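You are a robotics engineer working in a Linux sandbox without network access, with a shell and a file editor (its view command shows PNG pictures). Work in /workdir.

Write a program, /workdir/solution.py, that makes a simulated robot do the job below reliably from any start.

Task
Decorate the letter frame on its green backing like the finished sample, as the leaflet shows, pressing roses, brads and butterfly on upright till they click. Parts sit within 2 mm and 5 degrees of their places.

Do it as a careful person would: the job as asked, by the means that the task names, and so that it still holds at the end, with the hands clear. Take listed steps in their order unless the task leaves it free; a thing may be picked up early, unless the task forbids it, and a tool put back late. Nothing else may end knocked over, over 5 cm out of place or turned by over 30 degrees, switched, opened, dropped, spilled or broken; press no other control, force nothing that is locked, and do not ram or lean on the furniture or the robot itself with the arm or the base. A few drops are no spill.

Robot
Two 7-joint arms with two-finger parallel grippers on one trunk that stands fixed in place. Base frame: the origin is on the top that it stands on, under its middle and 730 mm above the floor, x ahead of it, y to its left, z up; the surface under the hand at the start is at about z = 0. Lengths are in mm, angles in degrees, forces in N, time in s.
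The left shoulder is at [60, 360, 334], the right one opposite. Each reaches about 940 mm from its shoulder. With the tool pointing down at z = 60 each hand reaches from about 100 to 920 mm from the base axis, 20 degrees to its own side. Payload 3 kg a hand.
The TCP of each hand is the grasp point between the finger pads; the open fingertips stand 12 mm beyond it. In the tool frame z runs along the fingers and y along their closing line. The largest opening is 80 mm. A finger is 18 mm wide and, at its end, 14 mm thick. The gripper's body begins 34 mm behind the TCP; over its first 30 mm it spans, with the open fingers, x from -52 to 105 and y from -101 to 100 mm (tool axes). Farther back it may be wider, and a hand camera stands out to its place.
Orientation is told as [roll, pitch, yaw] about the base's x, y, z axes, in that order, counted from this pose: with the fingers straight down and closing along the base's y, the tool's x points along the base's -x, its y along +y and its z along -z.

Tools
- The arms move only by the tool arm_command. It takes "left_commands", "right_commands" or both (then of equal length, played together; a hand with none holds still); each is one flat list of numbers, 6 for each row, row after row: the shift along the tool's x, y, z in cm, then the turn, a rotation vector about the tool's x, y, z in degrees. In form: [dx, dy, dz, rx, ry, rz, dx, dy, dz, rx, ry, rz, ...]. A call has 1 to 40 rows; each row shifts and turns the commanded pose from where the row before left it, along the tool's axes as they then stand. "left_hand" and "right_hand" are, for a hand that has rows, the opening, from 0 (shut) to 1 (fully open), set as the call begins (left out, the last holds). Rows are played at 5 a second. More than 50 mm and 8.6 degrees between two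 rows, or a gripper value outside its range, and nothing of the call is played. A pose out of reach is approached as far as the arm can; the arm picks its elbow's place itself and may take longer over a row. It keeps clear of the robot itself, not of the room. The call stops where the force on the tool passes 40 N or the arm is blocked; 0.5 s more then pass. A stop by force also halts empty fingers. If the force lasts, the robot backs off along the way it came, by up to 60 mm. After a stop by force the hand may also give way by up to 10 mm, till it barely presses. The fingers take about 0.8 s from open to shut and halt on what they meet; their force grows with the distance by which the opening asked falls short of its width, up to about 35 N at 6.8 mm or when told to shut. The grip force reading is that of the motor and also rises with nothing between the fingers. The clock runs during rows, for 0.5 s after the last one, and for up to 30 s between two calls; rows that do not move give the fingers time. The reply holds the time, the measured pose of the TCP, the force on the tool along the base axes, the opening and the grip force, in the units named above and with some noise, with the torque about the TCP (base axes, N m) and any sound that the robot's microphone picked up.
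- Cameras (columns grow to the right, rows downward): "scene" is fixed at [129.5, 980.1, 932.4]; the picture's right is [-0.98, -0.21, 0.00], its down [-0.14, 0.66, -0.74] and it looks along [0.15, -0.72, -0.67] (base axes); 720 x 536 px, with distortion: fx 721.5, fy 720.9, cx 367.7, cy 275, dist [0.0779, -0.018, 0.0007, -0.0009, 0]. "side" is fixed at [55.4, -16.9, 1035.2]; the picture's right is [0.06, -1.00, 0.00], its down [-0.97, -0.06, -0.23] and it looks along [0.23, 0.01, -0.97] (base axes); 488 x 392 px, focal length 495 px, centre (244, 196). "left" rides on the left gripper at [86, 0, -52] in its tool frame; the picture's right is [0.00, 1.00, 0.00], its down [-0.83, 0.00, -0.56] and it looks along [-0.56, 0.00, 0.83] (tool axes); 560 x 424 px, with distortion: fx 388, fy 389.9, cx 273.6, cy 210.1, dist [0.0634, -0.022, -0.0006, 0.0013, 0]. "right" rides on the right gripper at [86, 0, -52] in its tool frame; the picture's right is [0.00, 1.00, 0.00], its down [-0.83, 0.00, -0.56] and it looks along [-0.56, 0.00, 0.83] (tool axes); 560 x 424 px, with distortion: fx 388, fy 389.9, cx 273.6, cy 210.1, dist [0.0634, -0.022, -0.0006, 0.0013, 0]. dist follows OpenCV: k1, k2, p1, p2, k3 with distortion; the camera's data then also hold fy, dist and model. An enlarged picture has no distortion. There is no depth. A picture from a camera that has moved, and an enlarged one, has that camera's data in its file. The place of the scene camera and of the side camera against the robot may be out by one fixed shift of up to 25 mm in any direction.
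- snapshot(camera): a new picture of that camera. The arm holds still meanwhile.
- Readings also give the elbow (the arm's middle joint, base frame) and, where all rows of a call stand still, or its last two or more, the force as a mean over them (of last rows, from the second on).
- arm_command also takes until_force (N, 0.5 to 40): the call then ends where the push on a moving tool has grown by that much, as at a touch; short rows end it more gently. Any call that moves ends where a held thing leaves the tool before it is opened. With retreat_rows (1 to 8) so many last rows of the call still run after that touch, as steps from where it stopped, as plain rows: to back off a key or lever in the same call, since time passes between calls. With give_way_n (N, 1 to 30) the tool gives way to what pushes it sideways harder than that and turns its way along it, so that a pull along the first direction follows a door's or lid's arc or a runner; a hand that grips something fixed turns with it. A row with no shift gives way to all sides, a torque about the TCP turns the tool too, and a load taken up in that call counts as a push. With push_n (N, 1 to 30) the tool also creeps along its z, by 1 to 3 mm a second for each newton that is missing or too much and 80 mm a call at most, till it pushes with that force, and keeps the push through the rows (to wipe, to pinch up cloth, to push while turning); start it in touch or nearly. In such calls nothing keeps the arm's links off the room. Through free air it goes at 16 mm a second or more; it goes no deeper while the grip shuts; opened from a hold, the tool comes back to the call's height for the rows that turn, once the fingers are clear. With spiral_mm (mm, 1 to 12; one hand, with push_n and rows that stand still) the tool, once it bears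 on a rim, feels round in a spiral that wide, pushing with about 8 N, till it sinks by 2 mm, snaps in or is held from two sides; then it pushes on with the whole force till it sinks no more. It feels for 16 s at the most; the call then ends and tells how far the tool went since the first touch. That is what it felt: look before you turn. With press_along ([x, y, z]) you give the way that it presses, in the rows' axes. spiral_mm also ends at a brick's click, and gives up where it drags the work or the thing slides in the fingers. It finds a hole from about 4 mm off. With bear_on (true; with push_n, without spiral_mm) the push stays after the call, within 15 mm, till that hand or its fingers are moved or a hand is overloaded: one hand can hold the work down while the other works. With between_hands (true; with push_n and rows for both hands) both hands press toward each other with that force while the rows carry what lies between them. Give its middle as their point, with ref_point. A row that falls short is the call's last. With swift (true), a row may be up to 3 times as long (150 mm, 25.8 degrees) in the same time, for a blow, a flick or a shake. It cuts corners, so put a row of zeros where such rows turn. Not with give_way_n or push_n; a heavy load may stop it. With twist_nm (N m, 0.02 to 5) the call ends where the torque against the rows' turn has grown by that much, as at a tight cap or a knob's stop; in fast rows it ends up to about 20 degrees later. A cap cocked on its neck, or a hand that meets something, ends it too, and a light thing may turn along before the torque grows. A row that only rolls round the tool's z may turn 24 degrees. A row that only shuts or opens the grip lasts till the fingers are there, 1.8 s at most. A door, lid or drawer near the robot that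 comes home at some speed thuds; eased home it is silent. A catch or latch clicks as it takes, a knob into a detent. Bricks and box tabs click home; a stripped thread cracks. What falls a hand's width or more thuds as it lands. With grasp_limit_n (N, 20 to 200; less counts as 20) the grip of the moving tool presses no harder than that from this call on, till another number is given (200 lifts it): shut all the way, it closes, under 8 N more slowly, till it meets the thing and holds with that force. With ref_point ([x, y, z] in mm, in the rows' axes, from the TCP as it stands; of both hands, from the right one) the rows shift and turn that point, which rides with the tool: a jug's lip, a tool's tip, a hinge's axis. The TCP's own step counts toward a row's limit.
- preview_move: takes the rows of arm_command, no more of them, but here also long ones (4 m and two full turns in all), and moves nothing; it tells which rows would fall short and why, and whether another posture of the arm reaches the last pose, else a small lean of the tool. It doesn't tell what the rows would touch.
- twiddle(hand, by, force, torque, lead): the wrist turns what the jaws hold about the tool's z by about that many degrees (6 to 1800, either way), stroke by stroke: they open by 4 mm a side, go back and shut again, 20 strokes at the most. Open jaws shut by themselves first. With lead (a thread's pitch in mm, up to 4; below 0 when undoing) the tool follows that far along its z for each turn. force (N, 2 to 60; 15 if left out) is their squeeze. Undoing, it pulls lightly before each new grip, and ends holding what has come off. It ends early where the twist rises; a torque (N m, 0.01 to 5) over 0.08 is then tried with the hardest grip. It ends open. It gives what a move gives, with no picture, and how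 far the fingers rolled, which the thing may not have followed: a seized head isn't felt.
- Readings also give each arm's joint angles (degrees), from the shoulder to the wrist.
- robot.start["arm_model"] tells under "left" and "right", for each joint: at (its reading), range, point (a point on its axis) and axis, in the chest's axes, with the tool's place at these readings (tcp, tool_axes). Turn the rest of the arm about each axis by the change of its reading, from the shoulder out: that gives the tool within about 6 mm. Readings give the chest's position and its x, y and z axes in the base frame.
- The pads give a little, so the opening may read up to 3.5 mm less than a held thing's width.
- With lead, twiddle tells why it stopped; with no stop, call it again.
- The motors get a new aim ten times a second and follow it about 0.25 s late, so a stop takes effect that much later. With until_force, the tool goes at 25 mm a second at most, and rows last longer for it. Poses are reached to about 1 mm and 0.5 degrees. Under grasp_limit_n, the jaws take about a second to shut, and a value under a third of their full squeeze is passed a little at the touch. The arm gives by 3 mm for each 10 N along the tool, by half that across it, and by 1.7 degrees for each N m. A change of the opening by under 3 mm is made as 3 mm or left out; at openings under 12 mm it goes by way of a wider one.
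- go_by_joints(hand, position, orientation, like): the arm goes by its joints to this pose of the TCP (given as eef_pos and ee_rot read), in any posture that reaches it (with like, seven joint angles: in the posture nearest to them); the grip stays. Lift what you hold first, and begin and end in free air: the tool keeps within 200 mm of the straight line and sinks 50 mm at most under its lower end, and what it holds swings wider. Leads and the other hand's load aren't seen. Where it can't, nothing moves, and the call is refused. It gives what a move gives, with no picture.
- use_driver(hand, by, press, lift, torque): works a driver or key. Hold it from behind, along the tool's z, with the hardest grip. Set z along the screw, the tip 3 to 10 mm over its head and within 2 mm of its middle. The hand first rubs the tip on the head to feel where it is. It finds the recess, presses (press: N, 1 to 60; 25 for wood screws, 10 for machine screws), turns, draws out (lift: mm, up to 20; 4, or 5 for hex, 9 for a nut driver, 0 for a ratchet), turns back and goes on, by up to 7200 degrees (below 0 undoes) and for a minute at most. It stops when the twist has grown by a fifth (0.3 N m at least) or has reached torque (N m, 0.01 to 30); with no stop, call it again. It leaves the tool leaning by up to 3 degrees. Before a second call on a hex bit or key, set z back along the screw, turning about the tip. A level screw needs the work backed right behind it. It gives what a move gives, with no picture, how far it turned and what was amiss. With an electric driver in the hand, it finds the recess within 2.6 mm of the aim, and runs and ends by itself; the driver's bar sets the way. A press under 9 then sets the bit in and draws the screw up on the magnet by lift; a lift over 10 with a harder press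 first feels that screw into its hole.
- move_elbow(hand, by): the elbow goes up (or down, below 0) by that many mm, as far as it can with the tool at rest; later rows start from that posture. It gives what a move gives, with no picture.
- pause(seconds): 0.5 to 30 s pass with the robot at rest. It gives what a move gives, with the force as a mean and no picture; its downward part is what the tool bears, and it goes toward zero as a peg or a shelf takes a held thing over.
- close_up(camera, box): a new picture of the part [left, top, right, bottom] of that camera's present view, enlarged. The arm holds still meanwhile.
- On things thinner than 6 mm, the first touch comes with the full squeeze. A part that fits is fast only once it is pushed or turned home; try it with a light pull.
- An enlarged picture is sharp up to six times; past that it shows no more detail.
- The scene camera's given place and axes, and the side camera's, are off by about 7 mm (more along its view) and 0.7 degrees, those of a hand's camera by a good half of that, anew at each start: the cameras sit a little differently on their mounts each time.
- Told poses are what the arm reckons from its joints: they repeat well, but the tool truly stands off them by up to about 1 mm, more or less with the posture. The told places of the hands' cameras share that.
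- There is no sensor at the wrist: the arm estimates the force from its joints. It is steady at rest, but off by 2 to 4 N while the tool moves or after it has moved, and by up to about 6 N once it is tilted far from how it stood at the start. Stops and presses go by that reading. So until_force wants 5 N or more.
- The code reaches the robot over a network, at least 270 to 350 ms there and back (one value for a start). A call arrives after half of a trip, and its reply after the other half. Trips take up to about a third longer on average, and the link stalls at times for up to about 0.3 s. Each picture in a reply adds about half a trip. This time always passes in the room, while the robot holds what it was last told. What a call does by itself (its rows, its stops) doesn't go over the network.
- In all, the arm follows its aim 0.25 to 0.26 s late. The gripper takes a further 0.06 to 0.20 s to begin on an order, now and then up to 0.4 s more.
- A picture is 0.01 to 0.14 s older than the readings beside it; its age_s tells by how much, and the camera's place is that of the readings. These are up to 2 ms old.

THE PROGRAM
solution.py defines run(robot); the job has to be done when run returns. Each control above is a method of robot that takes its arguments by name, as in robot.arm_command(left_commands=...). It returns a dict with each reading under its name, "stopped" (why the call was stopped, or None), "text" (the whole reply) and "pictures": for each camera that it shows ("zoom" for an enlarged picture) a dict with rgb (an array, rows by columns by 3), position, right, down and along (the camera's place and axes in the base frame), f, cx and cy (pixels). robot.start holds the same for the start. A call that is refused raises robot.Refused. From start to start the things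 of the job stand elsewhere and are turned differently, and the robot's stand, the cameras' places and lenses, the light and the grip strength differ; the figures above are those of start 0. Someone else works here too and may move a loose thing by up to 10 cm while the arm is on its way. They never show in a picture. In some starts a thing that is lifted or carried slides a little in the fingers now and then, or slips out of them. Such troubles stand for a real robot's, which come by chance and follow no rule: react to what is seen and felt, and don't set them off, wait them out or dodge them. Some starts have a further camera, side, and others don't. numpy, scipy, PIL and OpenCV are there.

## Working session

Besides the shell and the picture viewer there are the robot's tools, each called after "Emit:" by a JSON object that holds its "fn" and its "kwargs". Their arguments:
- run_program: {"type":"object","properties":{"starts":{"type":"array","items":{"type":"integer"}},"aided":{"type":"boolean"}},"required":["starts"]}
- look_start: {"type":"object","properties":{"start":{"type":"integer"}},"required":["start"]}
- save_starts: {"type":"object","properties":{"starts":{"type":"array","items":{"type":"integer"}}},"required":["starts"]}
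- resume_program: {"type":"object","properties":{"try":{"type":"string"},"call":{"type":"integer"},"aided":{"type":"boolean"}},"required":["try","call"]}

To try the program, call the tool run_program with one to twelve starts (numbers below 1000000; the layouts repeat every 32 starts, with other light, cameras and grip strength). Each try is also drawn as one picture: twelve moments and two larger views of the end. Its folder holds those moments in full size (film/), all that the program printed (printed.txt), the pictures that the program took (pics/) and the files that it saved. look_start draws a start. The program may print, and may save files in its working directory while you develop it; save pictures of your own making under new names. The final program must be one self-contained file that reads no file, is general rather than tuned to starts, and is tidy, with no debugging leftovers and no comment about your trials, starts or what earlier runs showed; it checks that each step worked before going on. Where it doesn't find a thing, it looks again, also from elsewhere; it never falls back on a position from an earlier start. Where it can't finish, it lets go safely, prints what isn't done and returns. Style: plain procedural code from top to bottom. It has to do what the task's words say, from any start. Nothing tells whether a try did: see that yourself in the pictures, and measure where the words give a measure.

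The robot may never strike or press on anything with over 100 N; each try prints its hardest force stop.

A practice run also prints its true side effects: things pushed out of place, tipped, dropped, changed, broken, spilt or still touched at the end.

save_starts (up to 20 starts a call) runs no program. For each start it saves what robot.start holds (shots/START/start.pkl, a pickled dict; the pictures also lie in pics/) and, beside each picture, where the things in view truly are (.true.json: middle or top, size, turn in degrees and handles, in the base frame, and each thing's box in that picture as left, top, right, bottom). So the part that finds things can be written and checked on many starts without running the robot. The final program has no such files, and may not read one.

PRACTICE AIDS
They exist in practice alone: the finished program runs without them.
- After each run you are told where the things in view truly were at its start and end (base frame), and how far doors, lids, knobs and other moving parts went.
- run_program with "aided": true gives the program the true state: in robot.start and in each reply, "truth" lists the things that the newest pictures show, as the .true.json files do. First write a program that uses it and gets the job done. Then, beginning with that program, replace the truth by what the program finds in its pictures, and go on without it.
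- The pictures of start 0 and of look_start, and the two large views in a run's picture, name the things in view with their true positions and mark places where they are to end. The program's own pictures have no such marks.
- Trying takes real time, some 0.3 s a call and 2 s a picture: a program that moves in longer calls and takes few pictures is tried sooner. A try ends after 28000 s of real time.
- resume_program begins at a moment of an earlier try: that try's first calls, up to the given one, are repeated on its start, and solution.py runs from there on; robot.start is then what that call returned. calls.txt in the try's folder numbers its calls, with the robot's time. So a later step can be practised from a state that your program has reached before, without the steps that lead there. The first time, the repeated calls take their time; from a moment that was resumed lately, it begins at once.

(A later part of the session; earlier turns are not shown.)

```bash
cd /workdir; cat src/30_pictures* src/35_edges* src/42_shapes* src/44_kinds*
```

```text
# ---------------------------------------------------------------- pictures

CAMERA_PLACE = np.array([86.0, 0.0, -52.0])
CAMERA_AXES = np.array([[0, 1, 0], [-1, 0, 0], [0, 0, 1]]) @ turn(1, 34.26)
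FINGER_BLOCKS = [(-0.3, 15.5, -10, 13), (8, 22, -22, -6), (13, 29, -40, -16)]


def view_of(picture, fix, cast, tcp, opening):
    """A picture with its camera's corrected place, the slopes of its colours and what the fingers hide."""
    R = np.array([picture[k] for k in ("right", "down", "along")], float).T @ CAMERA_AXES
    view = SimpleNamespace(rgb=picture["rgb"], f=picture["f"], centre=np.array([picture["cx"], picture["cy"]]),
                           tool=(tcp, R), opening=opening, cast=cast, directions=None)
    view.tones = cv2.GaussianBlur(np.log(view.rgb.astype(np.float32) + 20), (0, 0), 0.9)
    view.slopes = [cv2.Sobel(view.tones, -1, dx, 1 - dx, scale=1 / 8) for dx in (1, 0)]
    view.grain = 0.008 + 1.5 * np.median(norm(view.slopes[0], axis=2))
    correct(view, fix)
    view.hidden = np.zeros(view.rgb.shape[:2], np.uint8)
    for side in (-1, 1):
        for inner, outer, back, front in FINGER_BLOCKS:
            block = [(x, side * (opening / 2 + y), z) for x in (-10, 10) for y in (inner, outer) for z in (back, front)]
            cv2.fillConvexPoly(view.hidden, cv2.convexHull(project(view, block @ R.T + tcp).astype(np.int32)), 1)
    return view


def correct(view, fix):
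    """Applies a camera's mounting error: a shift and a turn, both in its own axes."""
    p, R = view.tool
    view.position = p + R @ (CAMERA_PLACE + fix[:3] @ CAMERA_AXES)
    view.axes = twist(fix[3:]).T @ CAMERA_AXES @ R.T


def project(view, points):
    q = (points - view.position) @ view.axes.T
    return q[..., :2] / np.maximum(q[..., 2:], 1) * view.f + view.centre


def on_level(view, pixels, z):
    """Where the rays through these pixels meet a level plane."""
    rays = (pixels - view.centre) / view.f @ view.axes[:2] + view.axes[2]
    return view.position + rays * (z - view.position[2]) / rays[..., 2:]


def sample(image, pixels):
    """The image's values at a table of pixel places; zero outside it."""
    return cv2.remap(image, pixels.astype(np.float32), None, cv2.INTER_LINEAR)


def in_picture(view, pixels, margin=2):
    return ((pixels > margin) & (pixels < np.array(view.rgb.shape[1::-1]) - 1 - margin)).all(-1)


def photograph(job, hand, point=None, size=None):
    """A picture by a hand's camera: its whole view, or enlarged to show so many mm round a point."""
    box = np.array([0.0, 0, 560, 420])
    if point is not None:
        p, R = pose(job, hand)
        q = CAMERA_AXES @ (R.T @ (point - p) - CAMERA_PLACE)
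        lens, fix = job.robot.start["pictures"][hand], job.fix[hand]
        q = twist(fix[3:]).T @ (q - fix[:3])
        half = np.clip(size / 2 * lens["f"] / q[2], 35, 210) * np.array([4 / 3, 1])
        middle = np.clip(q[:2] / q[2] * lens["f"] + [lens["cx"], lens["cy"]], half, [560, 424] - half)
        box = np.clip(np.r_[middle - half, middle + half], 0, [560, 424, 560, 424])
    picture = job.robot.close_up(camera=hand, box=box.tolist())["pictures"]["zoom"]
    return view_of(picture, job.fix[hand], job.cast[hand], pose(job, hand)[0], opening_now(job, hand))


def viewpoint(point, yaw, lean, slant, distance):
    """The tool's pose from which its camera sees a point from that far, slanted that much from the vertical."""
    R = tool_axes(yaw, lean)
    return point + distance * turn(2, yaw) @ turn(1, -slant) @ UP - R @ CAMERA_PLACE, R


def stand_to_see(job, hands, point, stances, yaws=range(0, 360, 30)):
    """Takes a camera to the handiest of these stances (lean, slant, distance; the first is liked best)."""
    choices = []
    for hand in hands:
        for rank, stance in enumerate(stances):
            for yaw in yaws:
                p, R = viewpoint(point, yaw, *stance)
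                if min(room_distance(job, p), column_distance(hand, p)) > 15:
                    J, cost = best_posture(job, hand, p, R, joints_now(job, hand), CRUISE_FLOOR)
                    choices.append((cost + 1.5 * rank, hand, yaw, J, p, R))
            if choices and min(c[0] for c in choices) < 1.5 * rank + 2.5:
                break
    for cost, hand, yaw, J, p, R in sorted(choices, key=lambda c: c[0])[:6]:
        if cost < 20:
            try:
                go_to(job, hand, p, R, J)
                return hand, yaw
            except Setback as trouble:
                print(f"Trying another viewpoint: {trouble}")
    raise Setback("no viewpoint can be reached")
# ---------------------------------------------------------------- edges

def ring(corners, z=None, step=1.2):
    """Evenly spaced points along a closed outline, each with its tangent (six numbers a row)."""
    corners = np.array(corners, float)
    if z is not None:
        corners = np.c_[corners, np.full(len(corners), z)]
    closed = np.r_[corners, corners[:1]]
    run = np.r_[0, np.cumsum(norm(np.diff(closed, axis=0), axis=1))]
    at = (np.arange(max(int(run[-1] / step), 12)) + 0.5) / max(int(run[-1] / step), 12) * run[-1]
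    before, here, after = (np.stack([np.interp(at + d, run, c, period=run[-1]) for c in closed.T], 1) for d in (-0.4, 0, 0.4))
    return np.c_[here, unit(after - before)]


def with_tangents(points):
    return np.c_[points, unit(np.gradient(points, axis=0))]


def rectangle(width, height, u=0.0, v=0.0):
    return np.array([[-1, -1], [1, -1], [1, 1], [-1, 1]]) * [width / 2, height / 2] + [u, v]


def circle(radius, u=0.0, v=0.0, count=36):
    a = np.arange(count) * 2 * np.pi / count
    return radius * np.c_[np.cos(a), np.sin(a)] + [u, v]


def carried(lines, p, R):
    """Points with tangents, taken from a part's axes to the base's."""
    return np.c_[lines[:, :3] @ R.T + p, lines[:, 3:6] @ R.T]


def traced(view, lines):
    """Where outline points fall in a picture, their outward normals there, and the pixels per mm."""
    pixels = project(view, lines[:, :3])
    normals = unit(project(view, lines[:, :3] + 0.2 * lines[:, 3:6]) - pixels)[:, ::-1] * [-1, 1]
    return pixels, normals, view.f / np.maximum((lines[:, :3] - view.position) @ view.axes[2], 1)


def edge_profiles(view, pixels, normals, scale, offsets):
    """How steeply the colour changes across the outline, at these offsets in mm from each of its points."""
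    places = pixels[:, None] + normals[:, None] * (offsets * scale[:, None])[..., None]
    gx, gy = (sample(slope, places) for slope in view.slopes)
    nx, ny = normals[:, None, None, 0], normals[:, None, None, 1]
    across, along = norm(gx * nx + gy * ny, axis=-1), norm(gy * nx - gx * ny, axis=-1)
    return np.maximum(across - along, 0) * in_picture(view, places)


def strongest_edges(view, lines, reach):
    """For each outline point: its pixel, its normal in mm per pixel, the offset of the best edge, and whether there is one."""
    pixels, normals, scale = traced(view, lines)
    offsets = np.linspace(-reach, reach, 41)
    profile = edge_profiles(view, pixels, normals, scale, offsets)
    best, peak = profile.argmax(1), profile.max(1)
    crest = np.maximum(profile - 0.6 * peak[:, None], 0) * (abs(offsets - offsets[best, None]) < 2.5 / scale[:, None])
    found = (peak > 0.025) & (best > 0) & (best < 40) & in_picture(view, pixels)
    return pixels, normals / scale[:, None], crest @ offsets / (crest.sum(1) + 1e-9), found


def behind_fingers(view, pixels):
    x, y = np.clip(pixels, 0, [559, 419]).astype(int).T
    return view.hidden[y, x] > 0


def mosaic(views, centre, size, z, cell):
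    """A plan of the table at one level, and where it was seen: rows run along x and columns along y."""
    x, y = (c + np.arange(-s / 2, s / 2, cell) for c, s in zip(centre, size))
    places = np.stack(np.broadcast_arrays(x[:, None], y, float(z)), -1)
    plans = []
    for view in views:
        pixels = project(view, places)
        seen = in_picture(view, pixels) & (sample(view.hidden, pixels) == 0)
        plans.append((sample(view.tones, pixels), seen))
    return places, plans


BACKING_LINES = np.r_[ring(rectangle(84, 120, 0, 4), 0, 2.5), ring(rectangle(179.7, 219.7), 0, 4)]


def spot_backing(views):
    """The backing's rough place and turn, from its yellow-green colour."""
    places, plans = mosaic(views, (330, -30), (460, 1200), 14, 2)
    yellow = np.max([np.where(seen, tones[..., 1] - tones[..., 2], -1) for tones, seen in plans], 0)
    level = cv2.blur(yellow, (70, 70))
    peak = np.unravel_index(level.argmax(), level.shape)
    mask = cv2.morphologyEx(np.uint8(yellow > level.max() - 0.22), cv2.MORPH_OPEN, np.ones((25, 25)))
    labels = cv2.connectedComponents(mask)[1]
    middle, sides, angle = cv2.minAreaRect(places[labels == labels[peak]][:, :2].astype(np.float32))
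    if not labels[peak] or abs(max(sides) - 220) > 35 or abs(min(sides) - 180) > 35:
        raise Setback("the backing is not in sight")
    return np.array([*middle, 14.0]), turn(2, angle + 90 * (sides[0] > sides[1]))


def finger_lines(view):
    """The fingers' ends and the edges of their metal backs, where the camera sees them."""
    ends = [((8.3, 2, 10.2), (8.3, 12, 10.2)), ((9, 9.1, -3), (9, 9.1, 7)), ((9, 13.95, -3), (9, 13.95, 7))]
    lines = [(np.linspace(*end, 12) + [0, view.opening / 2, 0]) * [1, side, 1] for end in ends for side in (1, -1)]
    return carried(np.concatenate([with_tangents(line) for line in lines]), *view.tool)


def calibrate(views, p, R):
    """A camera's mounting error and the backing's pose, from several pictures of the backing and the fingers."""
    def lines(view, x):
        return np.r_[carried(BACKING_LINES, p + x[6:9], R @ turn(2, x[9])), finger_lines(view)]

    x = np.zeros(10)
    for reach in (9, 6, 3, 2, 1.2, 0.8):
        matches = []
        for view in views:
            correct(view, x[:6])
            pixels, normals, offsets, found = strongest_edges(view, lines(view, x), reach)
            on_finger = np.arange(len(pixels)) >= len(BACKING_LINES)
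            matches.append((pixels, normals, offsets, found * np.where(on_finger, 3 * (reach < 3), ~behind_fingers(view, pixels))))

        def misfit(x):
            gaps = [x[:6] * [0.03, 0.03, 0.03, 0.2, 0.2, 0.2]]
            for view, (pixels, normals, offsets, weights) in zip(views, matches):
                correct(view, x[:6])
                gap = ((project(view, lines(view, x)[:, :3]) - pixels) * normals).sum(1) - offsets
                gaps.append((gap * weights)[weights > 0])
            return np.concatenate(gaps)

        x = least_squares(misfit, x, loss="cauchy", f_scale=max(reach / 4, 0.4)).x
        agreement = (abs(misfit(x)) < 0.5).sum() / (len(views) * len(pixels))
    return x[:6], (p + x[6:9], R @ turn(2, x[9])), agreement
def spline(points, count):
    """Points on a smooth curve through the given ones."""
    run = np.r_[0, np.cumsum(norm(np.diff(np.array(points)[:, :2], axis=0), axis=1))]
    return CubicSpline(run, points, bc_type="natural")(np.linspace(0, run[-1], count))


def stroke(path):
    """The outline of a pen stroke with round ends, along rows of u, v and half its width."""
    path = spline(path, 36)
    index = np.r_[0:36, [35] * 5, 35:-1:-1, [0] * 5]
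    angle = np.radians(heading(np.gradient(path[:, :2], axis=0).T)[index] + np.r_[[-90] * 36, -60:90:30, [90] * 36, 120:270:30])
    return path[index, :2] + path[index, 2:] * np.c_[np.cos(angle), np.sin(angle)]


def at_heights(outline, *heights):
    return [np.c_[outline, np.full(len(outline), float(z))] for z in heights]


def mirrored(half, factor=(-1, 1)):
    return np.r_[half, np.array(half)[::-1] * factor]


def turned_solid(profile, u=0.0, v=0.0):
    """Points on a round body with these pairs of radius and height."""
    return np.concatenate([at_heights(circle(radius, u, v, 28), z)[0] for radius, z in profile])


def shape_of(lumps=(), sheets=(), top=(), under=()):
    """A part's form: convex lumps and flat sheets, with the lines that show from above and from below."""
    pieces = list(lumps) + list(sheets)
    ends = np.cumsum([len(piece) for piece in pieces])
    cloud = np.concatenate(pieces)
    return SimpleNamespace(
        cloud=cloud, pieces=[(slice(end - len(piece), end), i < len(lumps)) for i, (piece, end) in enumerate(zip(pieces, ends))],
        top=np.concatenate([np.zeros((0, 6)), *top]), under=np.concatenate([np.zeros((0, 6)), *under]),
        middle=np.array([0, 0, cloud[:, 2].max() / 2]), radius=norm(cloud[:, :2], axis=1).max())


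def foot_lines(radius):
    return [ring(circle(radius), 0), ring(circle(2.55), 0, 0.8)]


def rose_shape(petals, stem):
    rims = [spline(np.reshape(petal, (-1, 3)), 12) for petal in petals]
    root = turned_solid([(stem - 2, 7.5)])[::4]
    heart = turned_solid([(stem - 2, 7.5), (4, np.max(rims, (0, 1))[2])])
    lumps = [np.r_[rim, root] for rim in rims] + [heart, turned_solid([(stem, 0), (stem, 7.5)])]
    return shape_of(lumps, top=[with_tangents(rim)[1:-1] for rim in rims], under=foot_lines(stem))


def brad_shape(strokes):
    body = turned_solid([(8.9, 0), (8.9, 5), (8.9, 9.6), (8.2, 10.3), (6, 10.9)])
    lines = [ring(stroke(np.c_[path, [0.74] * len(path)]), 11.2, 0.7) for path in strokes]
    return shape_of([body], top=lines, under=foot_lines(8.9))


def swirl_shape(path, sockets):
    outline = stroke(path)
    return shape_of([turned_solid([(4.8, 0), (4.8, 6)], *socket) for socket in sockets],
                    at_heights(outline, 5.7, 8, 10), [ring(outline, 10)])


def make_shapes():
    """The forms of all kinds of parts; each has its origin on its underside, the backing on its top."""
    border = np.r_[rectangle(163.7, 203.7)[[0, 1, 2, 3, 0]], rectangle(76, 112, 0, 4)[[0, 1, 2, 3, 0]]]
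    holes = [ring(circle(3.3, *peg), 8) for peg in FRAME_HOLES]
    letter, eye = mirrored(LETTER_HALF), mirrored(LETTER_EYE)[1:]
    wings = [spline(np.reshape(wing, (-1, 2)), 32) * (side, 1) for wing in WINGS for side in (1, -1)]
    body = np.concatenate(at_heights(stroke([(0, -8.8, 3.4), (0, 8.8, 3.4)])[::3], 8, 12.7))
    leaves = [mirrored(LEAF, (1, -1, 1)) @ turn(2, 72 * i).T for i in range(5)]
    dome = [(7, 0), (7, 4)] + [(7 * np.cos(a), 8.2 + 7.2 * np.sin(a)) for a in np.linspace(0, 1.5, 8)]
    bow = np.radians(np.linspace(-3, 314, 12))
    return {
        "backing": shape_of([], at_heights(rectangle(179.7, 219.7), 0), [BACKING_LINES]),
        "frame": shape_of([], at_heights(border, 0, 8), [ring(border[:4], 8, 3), ring(border[5:9], 8, 2)] + holes),
        "curled swirl": swirl_shape(CURLED_PATH, [(-9, 8), (6, -20)]),
        "long swirl": swirl_shape(LONG_PATH, [(7.5, 15), (-2, -24)]),
        "letter": shape_of([turned_solid([(5, 0), (5, 6)], *foot) for foot in [(0, 36), (-19, -33), (19, -38)]],
                           at_heights(np.r_[letter, letter[:1], eye, eye[:1]], 6.2, 10, 13.5),
                           [ring(letter, 13.5, 2), ring(eye, 13.5, 2)]),
        "butterfly": shape_of([np.concatenate(at_heights(wing, 5, 11.2)) for wing in wings] + [body, turned_solid([(8.2, 0), (8.2, 6)])],
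                              top=[ring(0.94 * wing + 0.06 * wing.mean(0), 11.3) for wing in wings], under=foot_lines(8.2)),
        "collar": shape_of(leaves + [turned_solid([(8, 0), (8.9, 8)])], top=[ring(circle(8.9), 8), ring(circle(2.55), 8, 0.8)]),
        "pearl": shape_of([turned_solid(dome)], under=foot_lines(7)),
        "brass brad": brad_shape([[(-2.9, 4.5), (-2.9, -4.6)], circle(2.8, 0, -1.75, 12)[np.r_[7:12, 0:6]]]),
        "steel brad": brad_shape([[(-3.1, 0), (3.1, 0)], np.c_[3.1 * np.cos(bow), 3.6 * np.sin(bow)]]),
        "teal rose": rose_shape(TEAL_PETALS, 7.3),
        "pink rose": rose_shape(PINK_PETALS, 7.3),
        "cream rose": rose_shape(CREAM_PETALS, 7.3)}
SHAPES = make_shapes()


def outline_grips(shape):
    """Further grips across a flat part, wherever two facing spots of its outline meet the pads."""
    found = []
    for angle in range(0, 180, 15):
        q = (shape.top[:, :3] @ turn(2, angle))[:, :2]
        options = []
        for offset in range(-24, 25, 3):
            pad, core = q[abs(q[:, 1] - offset) < 9], q[abs(q[:, 1] - offset) < 6]
            if len(core) > 8:
                a, b = pad[pad[:, 0].argmin()], pad[pad[:, 0].argmax()]
                slant = abs(a[1] - b[1]) / (b[0] - a[0] + 8) + (b[0] - a[0] - np.ptp(core[:, 0])) / 6
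                if b[0] - a[0] < 68 and slant < 0.5:
                    middle = turn(2, angle)[:2, :2] @ ((a[0] + b[0]) / 2, offset)
                    options.append((*middle, angle, b[0] - a[0], 6 + 12 * slant + abs(offset) / 6))
        found += sorted(options, key=lambda grip: grip[4])[:3]
    return found


def kind_of(name, tint, tips, grips, waist=None, tipped=(), period=360, clicks=False):
    """What there is to know about a kind of part.

    tint: its colour; tips: the lowest and highest level for the fingertips;
    grips: the middle, direction, width and drawback of each (those without one also suit the part's seat);
    waist: where a round part is held when it lies tipped over; tipped: the tilts at which it then rests.
    """
    grips = [(*grip, 0) for grip in grips] + ([] if waist or name in ("frame", "collar") else outline_grips(SHAPES[name]))
    return SimpleNamespace(shape=SHAPES[name], tint=np.array(tint), tips=tips, grips=grips, waist=waist,
                           tipped=tipped, period=period, clicks=clicks)


def round_kind(name, tint, tips, width, waist, tipped, period=360):
    return kind_of(name, tint, tips, [(0, 0, angle, width) for angle in range(0, 180, 15)], waist, tipped, period, True)


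KINDS = {
    "frame": kind_of("frame", (-0.05, 0.03), (1.6, 3), [(-60, 4, 0, 44), (60, 4, 0, 44), (0, 81, 90, 42), (0, -77, 90, 50)]),
    "curled swirl": kind_of("curled swirl", (0.40, -0.28), (3, 6), [(1.9, -16.2, 44, 12.3), (0, 12, 0, 28.5)]),
    "long swirl": kind_of("long swirl", (0.42, -0.30), (3, 6), [(8.4, 0.1, 174, 12.6), (6.6, -8.1, 164, 13)]),
    "letter": kind_of("letter", (0.44, -0.42), (9.3, 10.3), [(0, 4, 0, 45.6)]),
    "butterfly": kind_of("butterfly", (0.53, -0.56), (6.3, 7.5), [(0, -1.1, 90, 26.5)], clicks=True),
    "collar": kind_of("collar", (-0.13, -0.43), (2, 4), [(*turn(2, a)[:2, 0] * 2.5, a, 48.5) for a in range(0, 360, 72)], period=72),
    "pearl": round_kind("pearl", (0.10, -0.10), (2.5, 5.5), 14, 7, (98, 125, 150, 175), 1),
    "brass brad": round_kind("brass brad", (0.39, -0.64), (2.5, 5.5), 17.8, 5, (35, 90, 180)),
    "steel brad": round_kind("steel brad", (0.12, -0.08), (2.5, 5.5), 17.8, 5, (35, 90, 180)),
    "teal rose": round_kind("teal rose", (-0.32, -0.21), (5, 9), 23.6, 12, (62, 180)),
    "pink rose": round_kind("pink rose", (0.52, 0.02), (5, 9), 32, 13, (45, 180)),
    "cream rose": round_kind("cream rose", (0.11, -0.32), (5, 9), 36.4, 14, (38, 180))}

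# The leaflet's order: each part, what it sits on, its place there, and how far its pegs stand up.
DESIGN = [
    ("frame", "backing", (0, 0, 0), 8),
    ("curled swirl", "frame", (-65, 70, 8), 5), ("long swirl", "frame", (65, -60, 8), 5), ("letter", "backing", (0, 0, 0), 5),
    ("butterfly", "frame", (0, 81, 8), 5), ("collar", "frame", (60, 40, 8), 13), ("collar", "frame", (-60, -26, 8), 13),
    ("pearl", "frame", (70, 78, 8), 5), ("pearl", "frame", (47, 89, 8), 5),
    ("brass brad", "frame", (-20, -75, 8), 5), ("steel brad", "frame", (4, -75, 8), 5), ("steel brad", "frame", (28, -75, 8), 5),
    ("teal rose", "frame", (-62, 21, 8), 5), ("teal rose", "frame", (63, -5, 8), 5), ("teal rose", "frame", (-55, -78, 8), 5),
    ("pink rose", "frame", (60, 40, 16), 5), ("cream rose", "frame", (-60, -26, 16), 5)]
FRAME_PEGS = [(-74, 78, 13), (-59, 50, 13), (72.5, -45, 13), (63, -84, 13)] + [
    (u, v, z + rise) for kind, base, (u, v, z), rise in DESIGN if base == "frame" and "swirl" not in kind]
ORANGE_TINT = np.array([0.40, -0.635])
```

```bash
cd /workdir; cat src/45_fitting* src/50_spotting* src/55_search*
```

```text
# ---------------------------------------------------------------- fitting forms to pictures

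def paint(canvas, shape, pixels, value=1):
    """Fills a part's picture, given where its points fall."""
    fine = np.int32(np.clip(pixels, -4000, 4000) * 16)
    for span, convex in shape.pieces:
        cv2.fillPoly(canvas, [cv2.convexHull(fine[span]) if convex else fine[span]], value, shift=4)
    return canvas


def expected_edges(view, shape, p, R, detail=260):
    """The edges that a part shows in a picture: pixels, normals and depths. A large board shows only its top's lines."""
    facing = unit(view.position - p) @ R[:, 2]
    lines = carried(shape.top if facing > 0.3 else shape.under if facing < -0.15 else shape.top[:0], p, R)
    if shape.radius > 100:
        marks, across, scale = traced(view, carried(shape.top, p, R))
        return marks, across, view.f / scale
    points = shape.cloud @ R.T + p
    pixels = project(view, points)
    zoom = (detail - 6) / np.ptp(pixels, axis=0).max()
    corner = pixels.min(0) - 3 / zoom
    canvas = paint(np.zeros((detail, detail), np.uint8), shape, (pixels - corner) * zoom)
    contour = max(cv2.findContours(canvas, cv2.RETR_EXTERNAL, cv2.CHAIN_APPROX_NONE)[0], key=len)[:, 0] / zoom + corner
    near = contour[(np.arange(0, len(contour), 2 + detail // 60)[:, None] + np.arange(-3, 4)) % len(contour)]
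    rim, normals = near[:, 2:5].mean(1), unit(near[:, 4:].sum(1) - near[:, :3].sum(1))[:, ::-1] * [-1, 1]
    nearest = ((pixels * pixels).sum(1) - 2 * rim @ pixels.T).argmin(1)
    marks, across, _ = traced(view, lines)
    depths = (np.r_[points[nearest], lines[:, :3]] - view.position) @ view.axes[2]
    return np.r_[rim, marks], np.r_[normals, across], np.maximum(depths, 1)


def edge_worth(view, steepness):
    return steepness ** 2 / (steepness ** 2 + view.grain ** 2)


def nearby_edges(view, pixels, normals, scale, spread):
    """The offset in mm from each expected point to the edges near it, and how well one of them suits (0 to 1)."""
    offsets = np.linspace(-2.6, 2.6, 15 + 2 * int(6 * spread)) * spread
    profile = edge_profiles(view, pixels, normals, scale, offsets)
    before, here, after = profile[:, :-2], profile[:, 1:-1], profile[:, 2:]
    crest = (here > before) & (here >= after)
    places = offsets[1:-1] + crest * (offsets[1] - offsets[0]) * (after - before) / (4 * here - 2 * before - 2 * after + 1e-9)
    weights = crest * edge_worth(view, here) * np.exp(-0.5 * (places / spread) ** 2)
    pull = weights * np.sqrt(here) + 1e-12
    return (pull * places).sum(1) / pull.sum(1), weights.max(1)


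def refine(views, shape, p, R, firmness, spreads=(1.5, 1.5, 1, 1, 0.6, 0.6, 0.4, 0.4, 0.3, 0.3)):
    """Moves a part's pose until its edges lie on those of the pictures; gives the pose and the share of edges found.

    Firmness tells how strongly its middle's x, y, z and its three turns keep to where they began.
    """
    middle = first_middle = p + R @ shape.middle
    first_axes, hold = R, np.diag(np.square(firmness))
    for spread in spreads:
        stiffness, push, found = hold.copy(), hold @ np.r_[first_middle - middle, twist_of(first_axes @ R.T)], []
        for view in views:
            pixels, normals, depths = expected_edges(view, shape, middle - R @ shape.middle, R)
            scale = view.f / depths
            offsets, worth = nearby_edges(view, pixels, normals, scale, max(spread, 1.2 / scale.mean()))
            seen = in_picture(view, pixels) & ~behind_fingers(view, pixels)
            rays = np.c_[(pixels - view.centre) / view.f, np.ones(len(pixels))]
            across = np.c_[normals, -(normals * rays[:, :2]).sum(1)] @ view.axes
            arms = view.position + depths[:, None] * rays @ view.axes - middle
            slopes = np.c_[across, np.radians(np.cross(arms, across))]
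            weighted = slopes.T * seen * worth / (worth + 0.25)
            stiffness, push = stiffness + weighted @ slopes, push + weighted @ offsets
            found.append(worth[seen].sum() / max(seen.sum(), min(0.3 * len(seen), 60)))
        step = np.linalg.solve(stiffness + np.diag([0.3, 0.3, 0.3, 0.003, 0.003, 0.003]), push)
        middle, R = middle + step[:3], twist(step[3:]) @ R
    return middle - R @ shape.middle, R, np.mean(found)
# ---------------------------------------------------------------- telling which part lies how

def direction_maps(view):
    """For eight directions of an edge's normal, how good such an edge is at each pixel."""
    if view.directions is None:
        gx, gy = view.slopes
        xx, xy, yy = ((a * b).sum(2) for a, b in ((gx, gx), (gx, gy), (gy, gy)))
        worth = edge_worth(view, np.sqrt(xx + yy)) * (view.hidden == 0)
        cos, sin = (xx - yy) / (xx + yy + 1e-9), 2 * xy / (xx + yy + 1e-9)
        view.directions = [np.float32(worth * (0.5 + 0.5 * (cos * np.cos(a) + sin * np.sin(a))) ** 4) for a in np.arange(8) * np.pi / 4]
    return view.directions


def resting(shape, R, point):
    """The origin of a part that is turned like this and rests with its middle over a point of a level surface."""
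    p = point - R @ shape.middle
    p[2] = point[2] - (shape.cloud @ R[2]).min()
    return p


def scan(view, shape, turns, point, reach, keep=3):
    """The likeliest poses of a part that rests within reach of a point, turned in one of these ways."""
    scale = view.f / ((point - view.position) @ view.axes[2])
    cell = max(scale * (0.3 + shape.radius / 24), 1.0)
    span, pad = int(reach * scale / cell) + 1, int((reach + 1.5 * shape.radius + 20) * scale / cell) + 3
    corner = project(view, point) - pad * cell
    width = np.ones((int(cell * 0.8) * 2 + 1,) * 2, np.uint8)
    shrink = np.array([[cell, 0, corner[0]], [0, cell, corner[1]]])
    maps = [cv2.warpAffine(cv2.dilate(m, width), shrink, (2 * pad, 2 * pad), flags=cv2.WARP_INVERSE_MAP) for m in direction_maps(view)]
    maps = np.array([cv2.GaussianBlur(m, (0, 0), 0.6) - 0.7 * cv2.blur(m, (9, 9)) for m in maps])
    windows = np.lib.stride_tricks.sliding_window_view(maps, (2 * span + 1,) * 2, (1, 2))
    ranked = []
    for R in turns:
        p = resting(shape, R, point)
        pixels, normals, _ = expected_edges(view, shape, p, R, 70)
        x, y = np.clip(np.rint((pixels - corner) / cell).astype(int) - span, 0, windows.shape[1] - 1).T
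        votes = windows[np.rint(heading(normals.T) / 22.5).astype(int) % 8, y, x].mean(0)
        shift = (np.array(np.unravel_index(votes.argmax(), votes.shape))[::-1] - span) * cell
        middle = p + R @ shape.middle
        ranked.append((votes.max(), p + on_level(view, project(view, middle) + shift, middle[2]) - middle, R))
    return [(p, R) for _, p, R in sorted(ranked, key=lambda r: -r[0])[:keep]]


def ways_to_lie(kind, tipped):
    """The turns in which a kind of part may rest: on its underside, or tipped over."""
    spec = KINDS[kind]
    if not tipped:
        return turn(2, np.arange(0, spec.period, np.clip(260 / spec.shape.radius, 3, 12)))
    spins = turn(2, np.arange(0, 360, 20) if "rose" in kind else [0])
    return [turn(2, yaw) @ turn(0, tilt) @ spin for tilt in spec.tipped
            for yaw in range(0, 360, 15 if tilt < 180 or len(spins) == 1 else 360) for spin in spins]


def outline_of(view, shape, p, R):
    """A mask of where a part shows in a picture."""
    return paint(np.zeros_like(view.hidden), shape, project(view, shape.cloud @ R.T + p))


def without(view, parts, margin=2.0):
    """The same picture with these parts, and so many mm round them, counted as hidden."""
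    hidden = view.hidden.copy()
    for part in parts:
        depth = (part.p - view.position) @ view.axes[2]
        if depth > 40:
            width = 2 * int(margin * view.f / depth + 0.5) + 1
            hidden |= cv2.dilate(outline_of(view, SHAPES[part.kind], part.p, part.R), np.ones((width, width), np.uint8))
    return SimpleNamespace(**{**vars(view), "hidden": hidden, "directions": None})


def tint_under(view, mask):
    """How much redder and how much bluer than green a picture is under a mask."""
    tone = np.log(np.add(cv2.mean(view.rgb, cv2.erode(mask, None) & ~view.hidden)[:3], 4))
    return tone[::2] - tone[1] - view.cast


def appraise(view, kind, p, R):
    """A guess at a part, with the share of its edges that show, how far its colour is off, and its merit."""
    shape = SHAPES[kind]
    pixels, normals, depths = expected_edges(view, shape, p, R)
    scale = view.f / depths
    worth = nearby_edges(view, pixels, normals, scale, max(0.35, 1.2 / scale.mean()))[1]
    apart = norm(pixels[:, None] - pixels, axis=2) / scale.mean()
    length = 2.5 * (1 + shape.radius / 40) / np.exp(-0.5 * (apart / (1 + shape.radius / 40)) ** 2).sum(1)
    seen = length * (in_picture(view, pixels) & ~behind_fingers(view, pixels))
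    off = norm(tint_under(view, outline_of(view, shape, p, R)) - KINDS[kind].tint)
    share = seen @ worth / max(seen.sum(), min(0.6 * length.sum(), 250))
    merit = seen.sum() * (share - 0.3 - 6 * max(off - 0.08, 0) ** 2)
    return SimpleNamespace(kind=kind, p=p, R=R, share=share, off=off, merit=merit)


def guess_near(view, kind, p, R):
    """The appraised pose in which a kind of part suits the picture best, starting from a rough one."""
    first = 1 + SHAPES[kind].radius / 30
    p, R, _ = refine([view], SHAPES[kind], p, R, [0, 0, 1, 0.06, 0.06, 0], (first, first, 1, 1, 0.6, 0.6, 0.4, 0.3, 0.3))
    return appraise(view, kind, p, R)


def merit_of(part):
    return part.merit


def spot_frame(view):
    """The frame, found by its grey-blue colour even where only some of it shows; None if it is not there."""
    places, [(tones, seen)] = mosaic([view], on_level(view, view.centre, 14)[:2], (900, 900), 14, 3)
    tones = cv2.blur(tones, (3, 3))
    likeness = seen * np.clip(2 - norm(tones[..., ::2] - tones[..., 1:2] - view.cast - KINDS["frame"].tint, axis=2) / 0.08, -1, 1)
    cells = np.stack(np.meshgrid(*[np.arange(-150, 151, 3)] * 2, indexing="ij"), -1)
    matches = []
    for yaw in range(0, 180, 3):
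        q = cells @ turn(2, yaw)[:2, :2]
        border = within(q, 164, 204) & ~within(q, 76, 112)
        match = cv2.filter2D(np.float32(likeness), -1, np.float32(1.3 * border - 0.3 * within(q, 194, 234)), borderType=0)
        matches.append((match.max(), yaw, places[np.unravel_index(match.argmax(), match.shape)] - 8 * UP))
    _, yaw, p = max(matches, key=lambda match: match[0])
    fits = [refine([view], SHAPES["frame"], p, turn(2, yaw + flip), [0, 0, 0.5, 0.5, 0.5, 0], (6, 5, 4, 3, 2, 1.5, 1, 1, 0.6, 0.4))
            for flip in (0, 180)]
    best = max((appraise(view, "frame", p, R) for p, R, _ in fits), key=merit_of)
    return best if best.share > 0.55 and best.off < 0.2 and best.merit > 80 else None


def identify(view, kinds, point, reach):
    """The part of one of these kinds that lies within reach of a point; None if nothing suits."""
    def tried(kinds, tipped):
        return [guess_near(view, kind, p, R) for kind in kinds if KINDS[kind].tipped or not tipped
                for p, R in scan(view, SHAPES[kind], ways_to_lie(kind, tipped), point, reach + 0.7 * SHAPES[kind].radius)]

    best = max(tried(kinds, False), key=merit_of)
    sure = best.share > 0.7 and best.off < 0.15
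    best = max([best] + tried([best.kind] if sure else kinds, True), key=merit_of)
    return best if best.share > 0.42 and best.merit > 13 else None


def measure(views, part):
    """Settles a part's pose from two pictures, trying the turns that one picture leaves in doubt."""
    shape = SHAPES[part.kind]
    middle = part.p + part.R @ shape.middle
    turns = [part.R]
    if "brad" in part.kind:
        turns += [part.R @ turn(2, 180)]
    elif not KINDS[part.kind].waist:
        turns += [twist(12 * np.array(axis)) @ part.R for axis in ((1, 0, 0), (-1, 0, 0), (0, 1, 0), (0, -1, 0))]
    fits = []
    for R in turns:
        p, R, _ = refine(views, shape, middle - R @ shape.middle, R, [0, 0, 0.1, 0.02, 0.02, 0], (2.5, 2, 1.5, 1, 1, 0.6, 0.6, 0.4, 0.3, 0.3))
        fits.append([appraise(view, part.kind, p, R) for view in views])
    best = max(fits, key=lambda fit: sum(map(merit_of, fit)))
    part.p, part.R = best[0].p, best[0].R
    return np.mean([guess.share for guess in best])
# ---------------------------------------------------------------- looking round

SMALL_KINDS = [kind for kind in KINDS if kind != "frame"]
OVERVIEW = [(34, 0, 430), (20, 14, 400), (45, -11, 400)]
NEARER = [(34, 0, 300), (45, -11, 300), (15, 19, 300)]
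PIXELS = np.stack(np.meshgrid(np.arange(560), np.arange(420)), -1)


def backing_axes(job, points):
    return (points - job.backing.p) @ job.backing.R


def level_at(job, points, margin=0.0):
    """The height of the table, the mat, the backing in its jig or the frame under each point."""
    q, m = backing_axes(job, points), 2 * margin
    level = np.where(within(q, 196 + m, 236 + m), 14.0, 6.0 * within(q, 720 + m, 320 + m, 0, -20))
    if job.seats[0].part:
        level[within(q, 164 + m, 204 + m) & ~within(q, 76 - m, 112 - m, 0, 4)] = 22.0
    return level


def grounded(job, point):
    return np.r_[point[:2], level_at(job, point[None])]


def seated_parts(job):
    return [seat.part for seat in job.seats if seat.part]


def find_backing(job):
    """Finds the backing roughly, from above."""
    views = []
    for hand, y, yaw in (("left", -30, 0), ("right", -150, 30), ("left", 150, -30)):
        try:
            stand_to_see(job, [hand], np.array([320.0, y, 0]), OVERVIEW, [yaw, yaw - 30, yaw + 30])
            views.append(photograph(job, hand))
            job.backing.p, job.backing.R = spot_backing(views)
            return
        except Setback as trouble:
            print(f"Looking for the backing again: {trouble}")
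    raise Setback("the backing was not found")


def calibrate_hand(job, hand):
    """Looks at the backing from five sides to learn the camera's mounting and colour cast, and the arm's offset."""
    views = []
    for yaws, stance in (([-90, -75, -105], (30, 0, 300)), ([-60, -75, -90, -45], (0, 40, 200)), ([0, 15, -15], (0, 34, 200)),
                         ([60, 75, 90, 45], (0, 40, 200)), ([90, 75, 60], (30, 0, 220))):
        try:
            stand_to_see(job, [hand], job.backing.p, [stance], np.add(yaws, 35 * MIRROR[hand]))
            views.append(photograph(job, hand))
        except Setback as trouble:
            print(f"One view of the backing is left out: {trouble}")
    fits = [calibrate(views, job.backing.p, job.backing.R @ turn(2, flip)) for flip in (0, 180) if len(views) > 2]
    fix, (p, R), agreement = max(fits, key=lambda fit: fit[2], default=(None, (None, None), 0))
    if agreement < 0.5:
        raise Setback(f"the {hand} camera could not be calibrated")
    orange = shape_of([], at_heights(rectangle(76, 112, 0, 4), 0))
    for view in views:
        correct(view, fix)
    job.cast[hand] += np.median([tint_under(view, outline_of(view, orange, p, R)) for view in views], 0) - ORANGE_TINT
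    job.fix[hand], job.backing.R = fix, R
    if not job.calibrated:
        job.backing.p = np.r_[p[:2], 14.0]
    job.bias[hand] += job.backing.p - p
    job.aim[hand] = (job.aim[hand][0] + job.backing.p - p, job.aim[hand][1])
    job.calibrated.append(hand)


def open_table(job, view):
    """A mask of where a picture shows the table, short of the display and the robot's feet."""
    places = on_level(view, PIXELS, 8)
    free = (view.hidden == 0) & (room_distance(job, places) > 2) & (places[..., 0] > -40) & in_picture(view, PIXELS, 10)
    for z in (8, 70):
        for hand in HANDS:
            free &= column_distance(hand, on_level(view, PIXELS, z)) > -8 - z / 3
    return free


def busy_spots(view):
    """For each pixel, how much the picture round it changes in every direction, as it does at a small part."""
    tones = cv2.GaussianBlur(np.log(cv2.medianBlur(view.rgb, 5).astype(np.float32) + 20), (0, 0), 1.4)
    gx, gy = (cv2.Sobel(tones, -1, dx, 1 - dx, scale=1 / 8) for dx in (1, 0))
    size = (gx * gx + gy * gy).sum(2) + 0.025 ** 2
    xx, xy, yy = (cv2.GaussianBlur((a * b).sum(2) / size, (0, 0), 5) for a, b in ((gx, gx), (gx, gy), (gy, gy)))
    return (xx + yy) / 2 - np.hypot((xx - yy) / 2, xy)


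def middle_of(part):
    return part.p + part.R @ SHAPES[part.kind].middle


def covers(part, point):
    q = (point - part.p) @ part.R
    if part.kind == "frame":
        return within(q, 170, 210) and not within(q, 66, 102, 0, 4)
    return norm((point - middle_of(part))[:2]) < 0.6 * SHAPES[part.kind].radius + 3


def note_part(job, part):
    """Adds a part to the loose ones, unless a likelier one is known in the same place."""
    if any(norm(middle_of(other) - middle_of(part)) < 7 for other in seated_parts(job)[1:]):
        return
    rivals = [other for other in job.loose
              if other.kind == part.kind == "frame" or covers(other, middle_of(part)) or covers(part, middle_of(other))]
    if all(other.merit < part.merit for other in rivals):
        for rival in rivals:
            forget(job, rival)
        job.loose.append(part)


def on_work(job, points):
    return within(backing_axes(job, points), 212, 252)


def loose_of(job, kind):
    return [part for part in job.loose if part.kind == kind]


def shortage(job, kind):
    """How many more parts of a kind are needed than are known."""
    return sum(seat.kind == kind and not seat.part for seat in job.seats) - len(loose_of(job, kind))


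def survey(job, hand, wanted):
    """Finds the loose parts in a hand camera's present view, enlarging every spot that is not yet explained.

    If one kind is wanted, the work is searched too, and the search ends with the first part of that kind.
    """
    view = photograph(job, hand)
    known = len(loose_of(job, wanted))
    frame = None if job.seats[0].part else spot_frame(view)
    if frame and within(backing_axes(job, frame.p), 1000, 560):
        note_part(job, frame)
    places = on_level(view, PIXELS, 12)
    spots = busy_spots(view) * open_table(job, view)
    spots *= spots > 0.24
    if wanted:
        spots *= (without(view, seated_parts(job)[1:], 3).hidden == 0) / (1 + norm(places - job.lost_at, axis=2) / 150)
    else:
        spots *= ~on_work(job, places)
    for _ in range(30):
        spots[without(view, job.loose, 9).hidden > 0] = 0
        if spots.max() == 0 or len(loose_of(job, wanted)) > known:
            return
        peak = np.array(np.unravel_index(spots.argmax(), spots.shape)[::-1])
        point = grounded(job, on_level(view, peak, 12))
        point = grounded(job, on_level(view, peak, point[2] + 6))
        kinds = [wanted] if wanted in SMALL_KINDS and on_work(job, point) else SMALL_KINDS
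        part = identify(without(photograph(job, hand, point, 130), job.loose), kinds, point, 12)
        if part and (part.share > 0.52 or not on_work(job, point)):
            note_part(job, part)
        cv2.circle(spots, peak.tolist(), 3 if part and not covers(part, point) else 12, 0, -1)


def look_over(job, hands, point, stances, yaws, wanted=None):
    try:
        survey(job, stand_to_see(job, hands, point, stances, yaws)[0], wanted)
    except Setback as trouble:
        print(f"One look over the table is left out: {trouble}")


def sweep(job, hand):
    """Looks over a hand's half of the table."""
    for side in (345, 115):
        point = np.array([300.0, job.backing.p[1] - MIRROR[hand] * side, 0])
        look_over(job, [hand], point, OVERVIEW, MIRROR[hand] * np.array([90, 75, 105, -90]))


def loose_part(job, kind):
    """The loose part of a kind to take next.

    It first looks for one that was just lost; if then none is known, at the parts that may have been mistaken, and all over.
    """
    def look(point, stances):
        look_over(job, job.calibrated, point, stances, job.random.integers(0, 360, 8), kind)

    if job.lost_at is not None:
        for stances in (OVERVIEW, NEARER):
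            if shortage(job, kind) > 0:
                look(job.lost_at, stances)
    doubtful = sorted((part for part in job.loose if shortage(job, part.kind) < 0), key=merit_of)
    for part in doubtful[:6]:
        if not loose_of(job, kind):
            lose(job, part, part.p)
            look(job.lost_at, NEARER)
    places = [np.array([x, job.backing.p[1] + y, 0]) for x in (170, 420) for y in (-450, -220, 0, 220, 450)]
    for place in sorted(places, key=lambda place: place[0] if job.lost_at is None else norm(place - job.lost_at)):
        if not loose_of(job, kind):
            job.lost_at = place
            look(place, NEARER)
    job.lost_at = None
    return max(loose_of(job, kind), key=lambda part: (on_work(job, part.p), part.merit), default=None)


def carry_work(job, base, p, R):
    """Gives the backing or the frame a new pose, and takes the rest of the work along."""
    origin, turned = base.p, R @ base.R.T
    for part in [job.backing] + seated_parts(job):
        part.p, part.R = p + turned @ (part.p - origin), turned @ part.R


def fit_board(job, board, views, reach):
    """The pose of the backing or the frame in these pictures, past whatever sits on it; and the share of its edges seen."""
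    views = [without(view, [part for part in seated_parts(job) if part is not board]) for view in views]
    return refine(views, SHAPES[board.kind], board.p, board.R, [0.3, 0.3, 0.3, 50, 50, 0.3], (reach, reach, 1.5, 1, 1, 0.6, 0.4, 0.4))


def locate_work(job, views, reach):
    """Measures the work anew, as the arm now stands; tells whether it shows where it should."""
    base = job.seats[0].part or job.backing
    p, R, share = fit_board(job, base, views, reach)
    if share > 0.35:
        carry_work(job, base, p, R)
    return share > 0.35


def find_work(job):
    """Finds the work anew from above, in case it has been shifted."""
    hand = stand_to_see(job, job.calibrated, job.backing.p, OVERVIEW)[0]
    view = photograph(job, hand)
    frame = spot_frame(without(view, job.loose)) if job.seats[0].part else None
    if frame:
        carry_work(job, job.seats[0].part, np.r_[frame.p[:2], 14.0], turn(2, heading(frame.R[:, 0])))
    locate_work(job, [view], 4)
```

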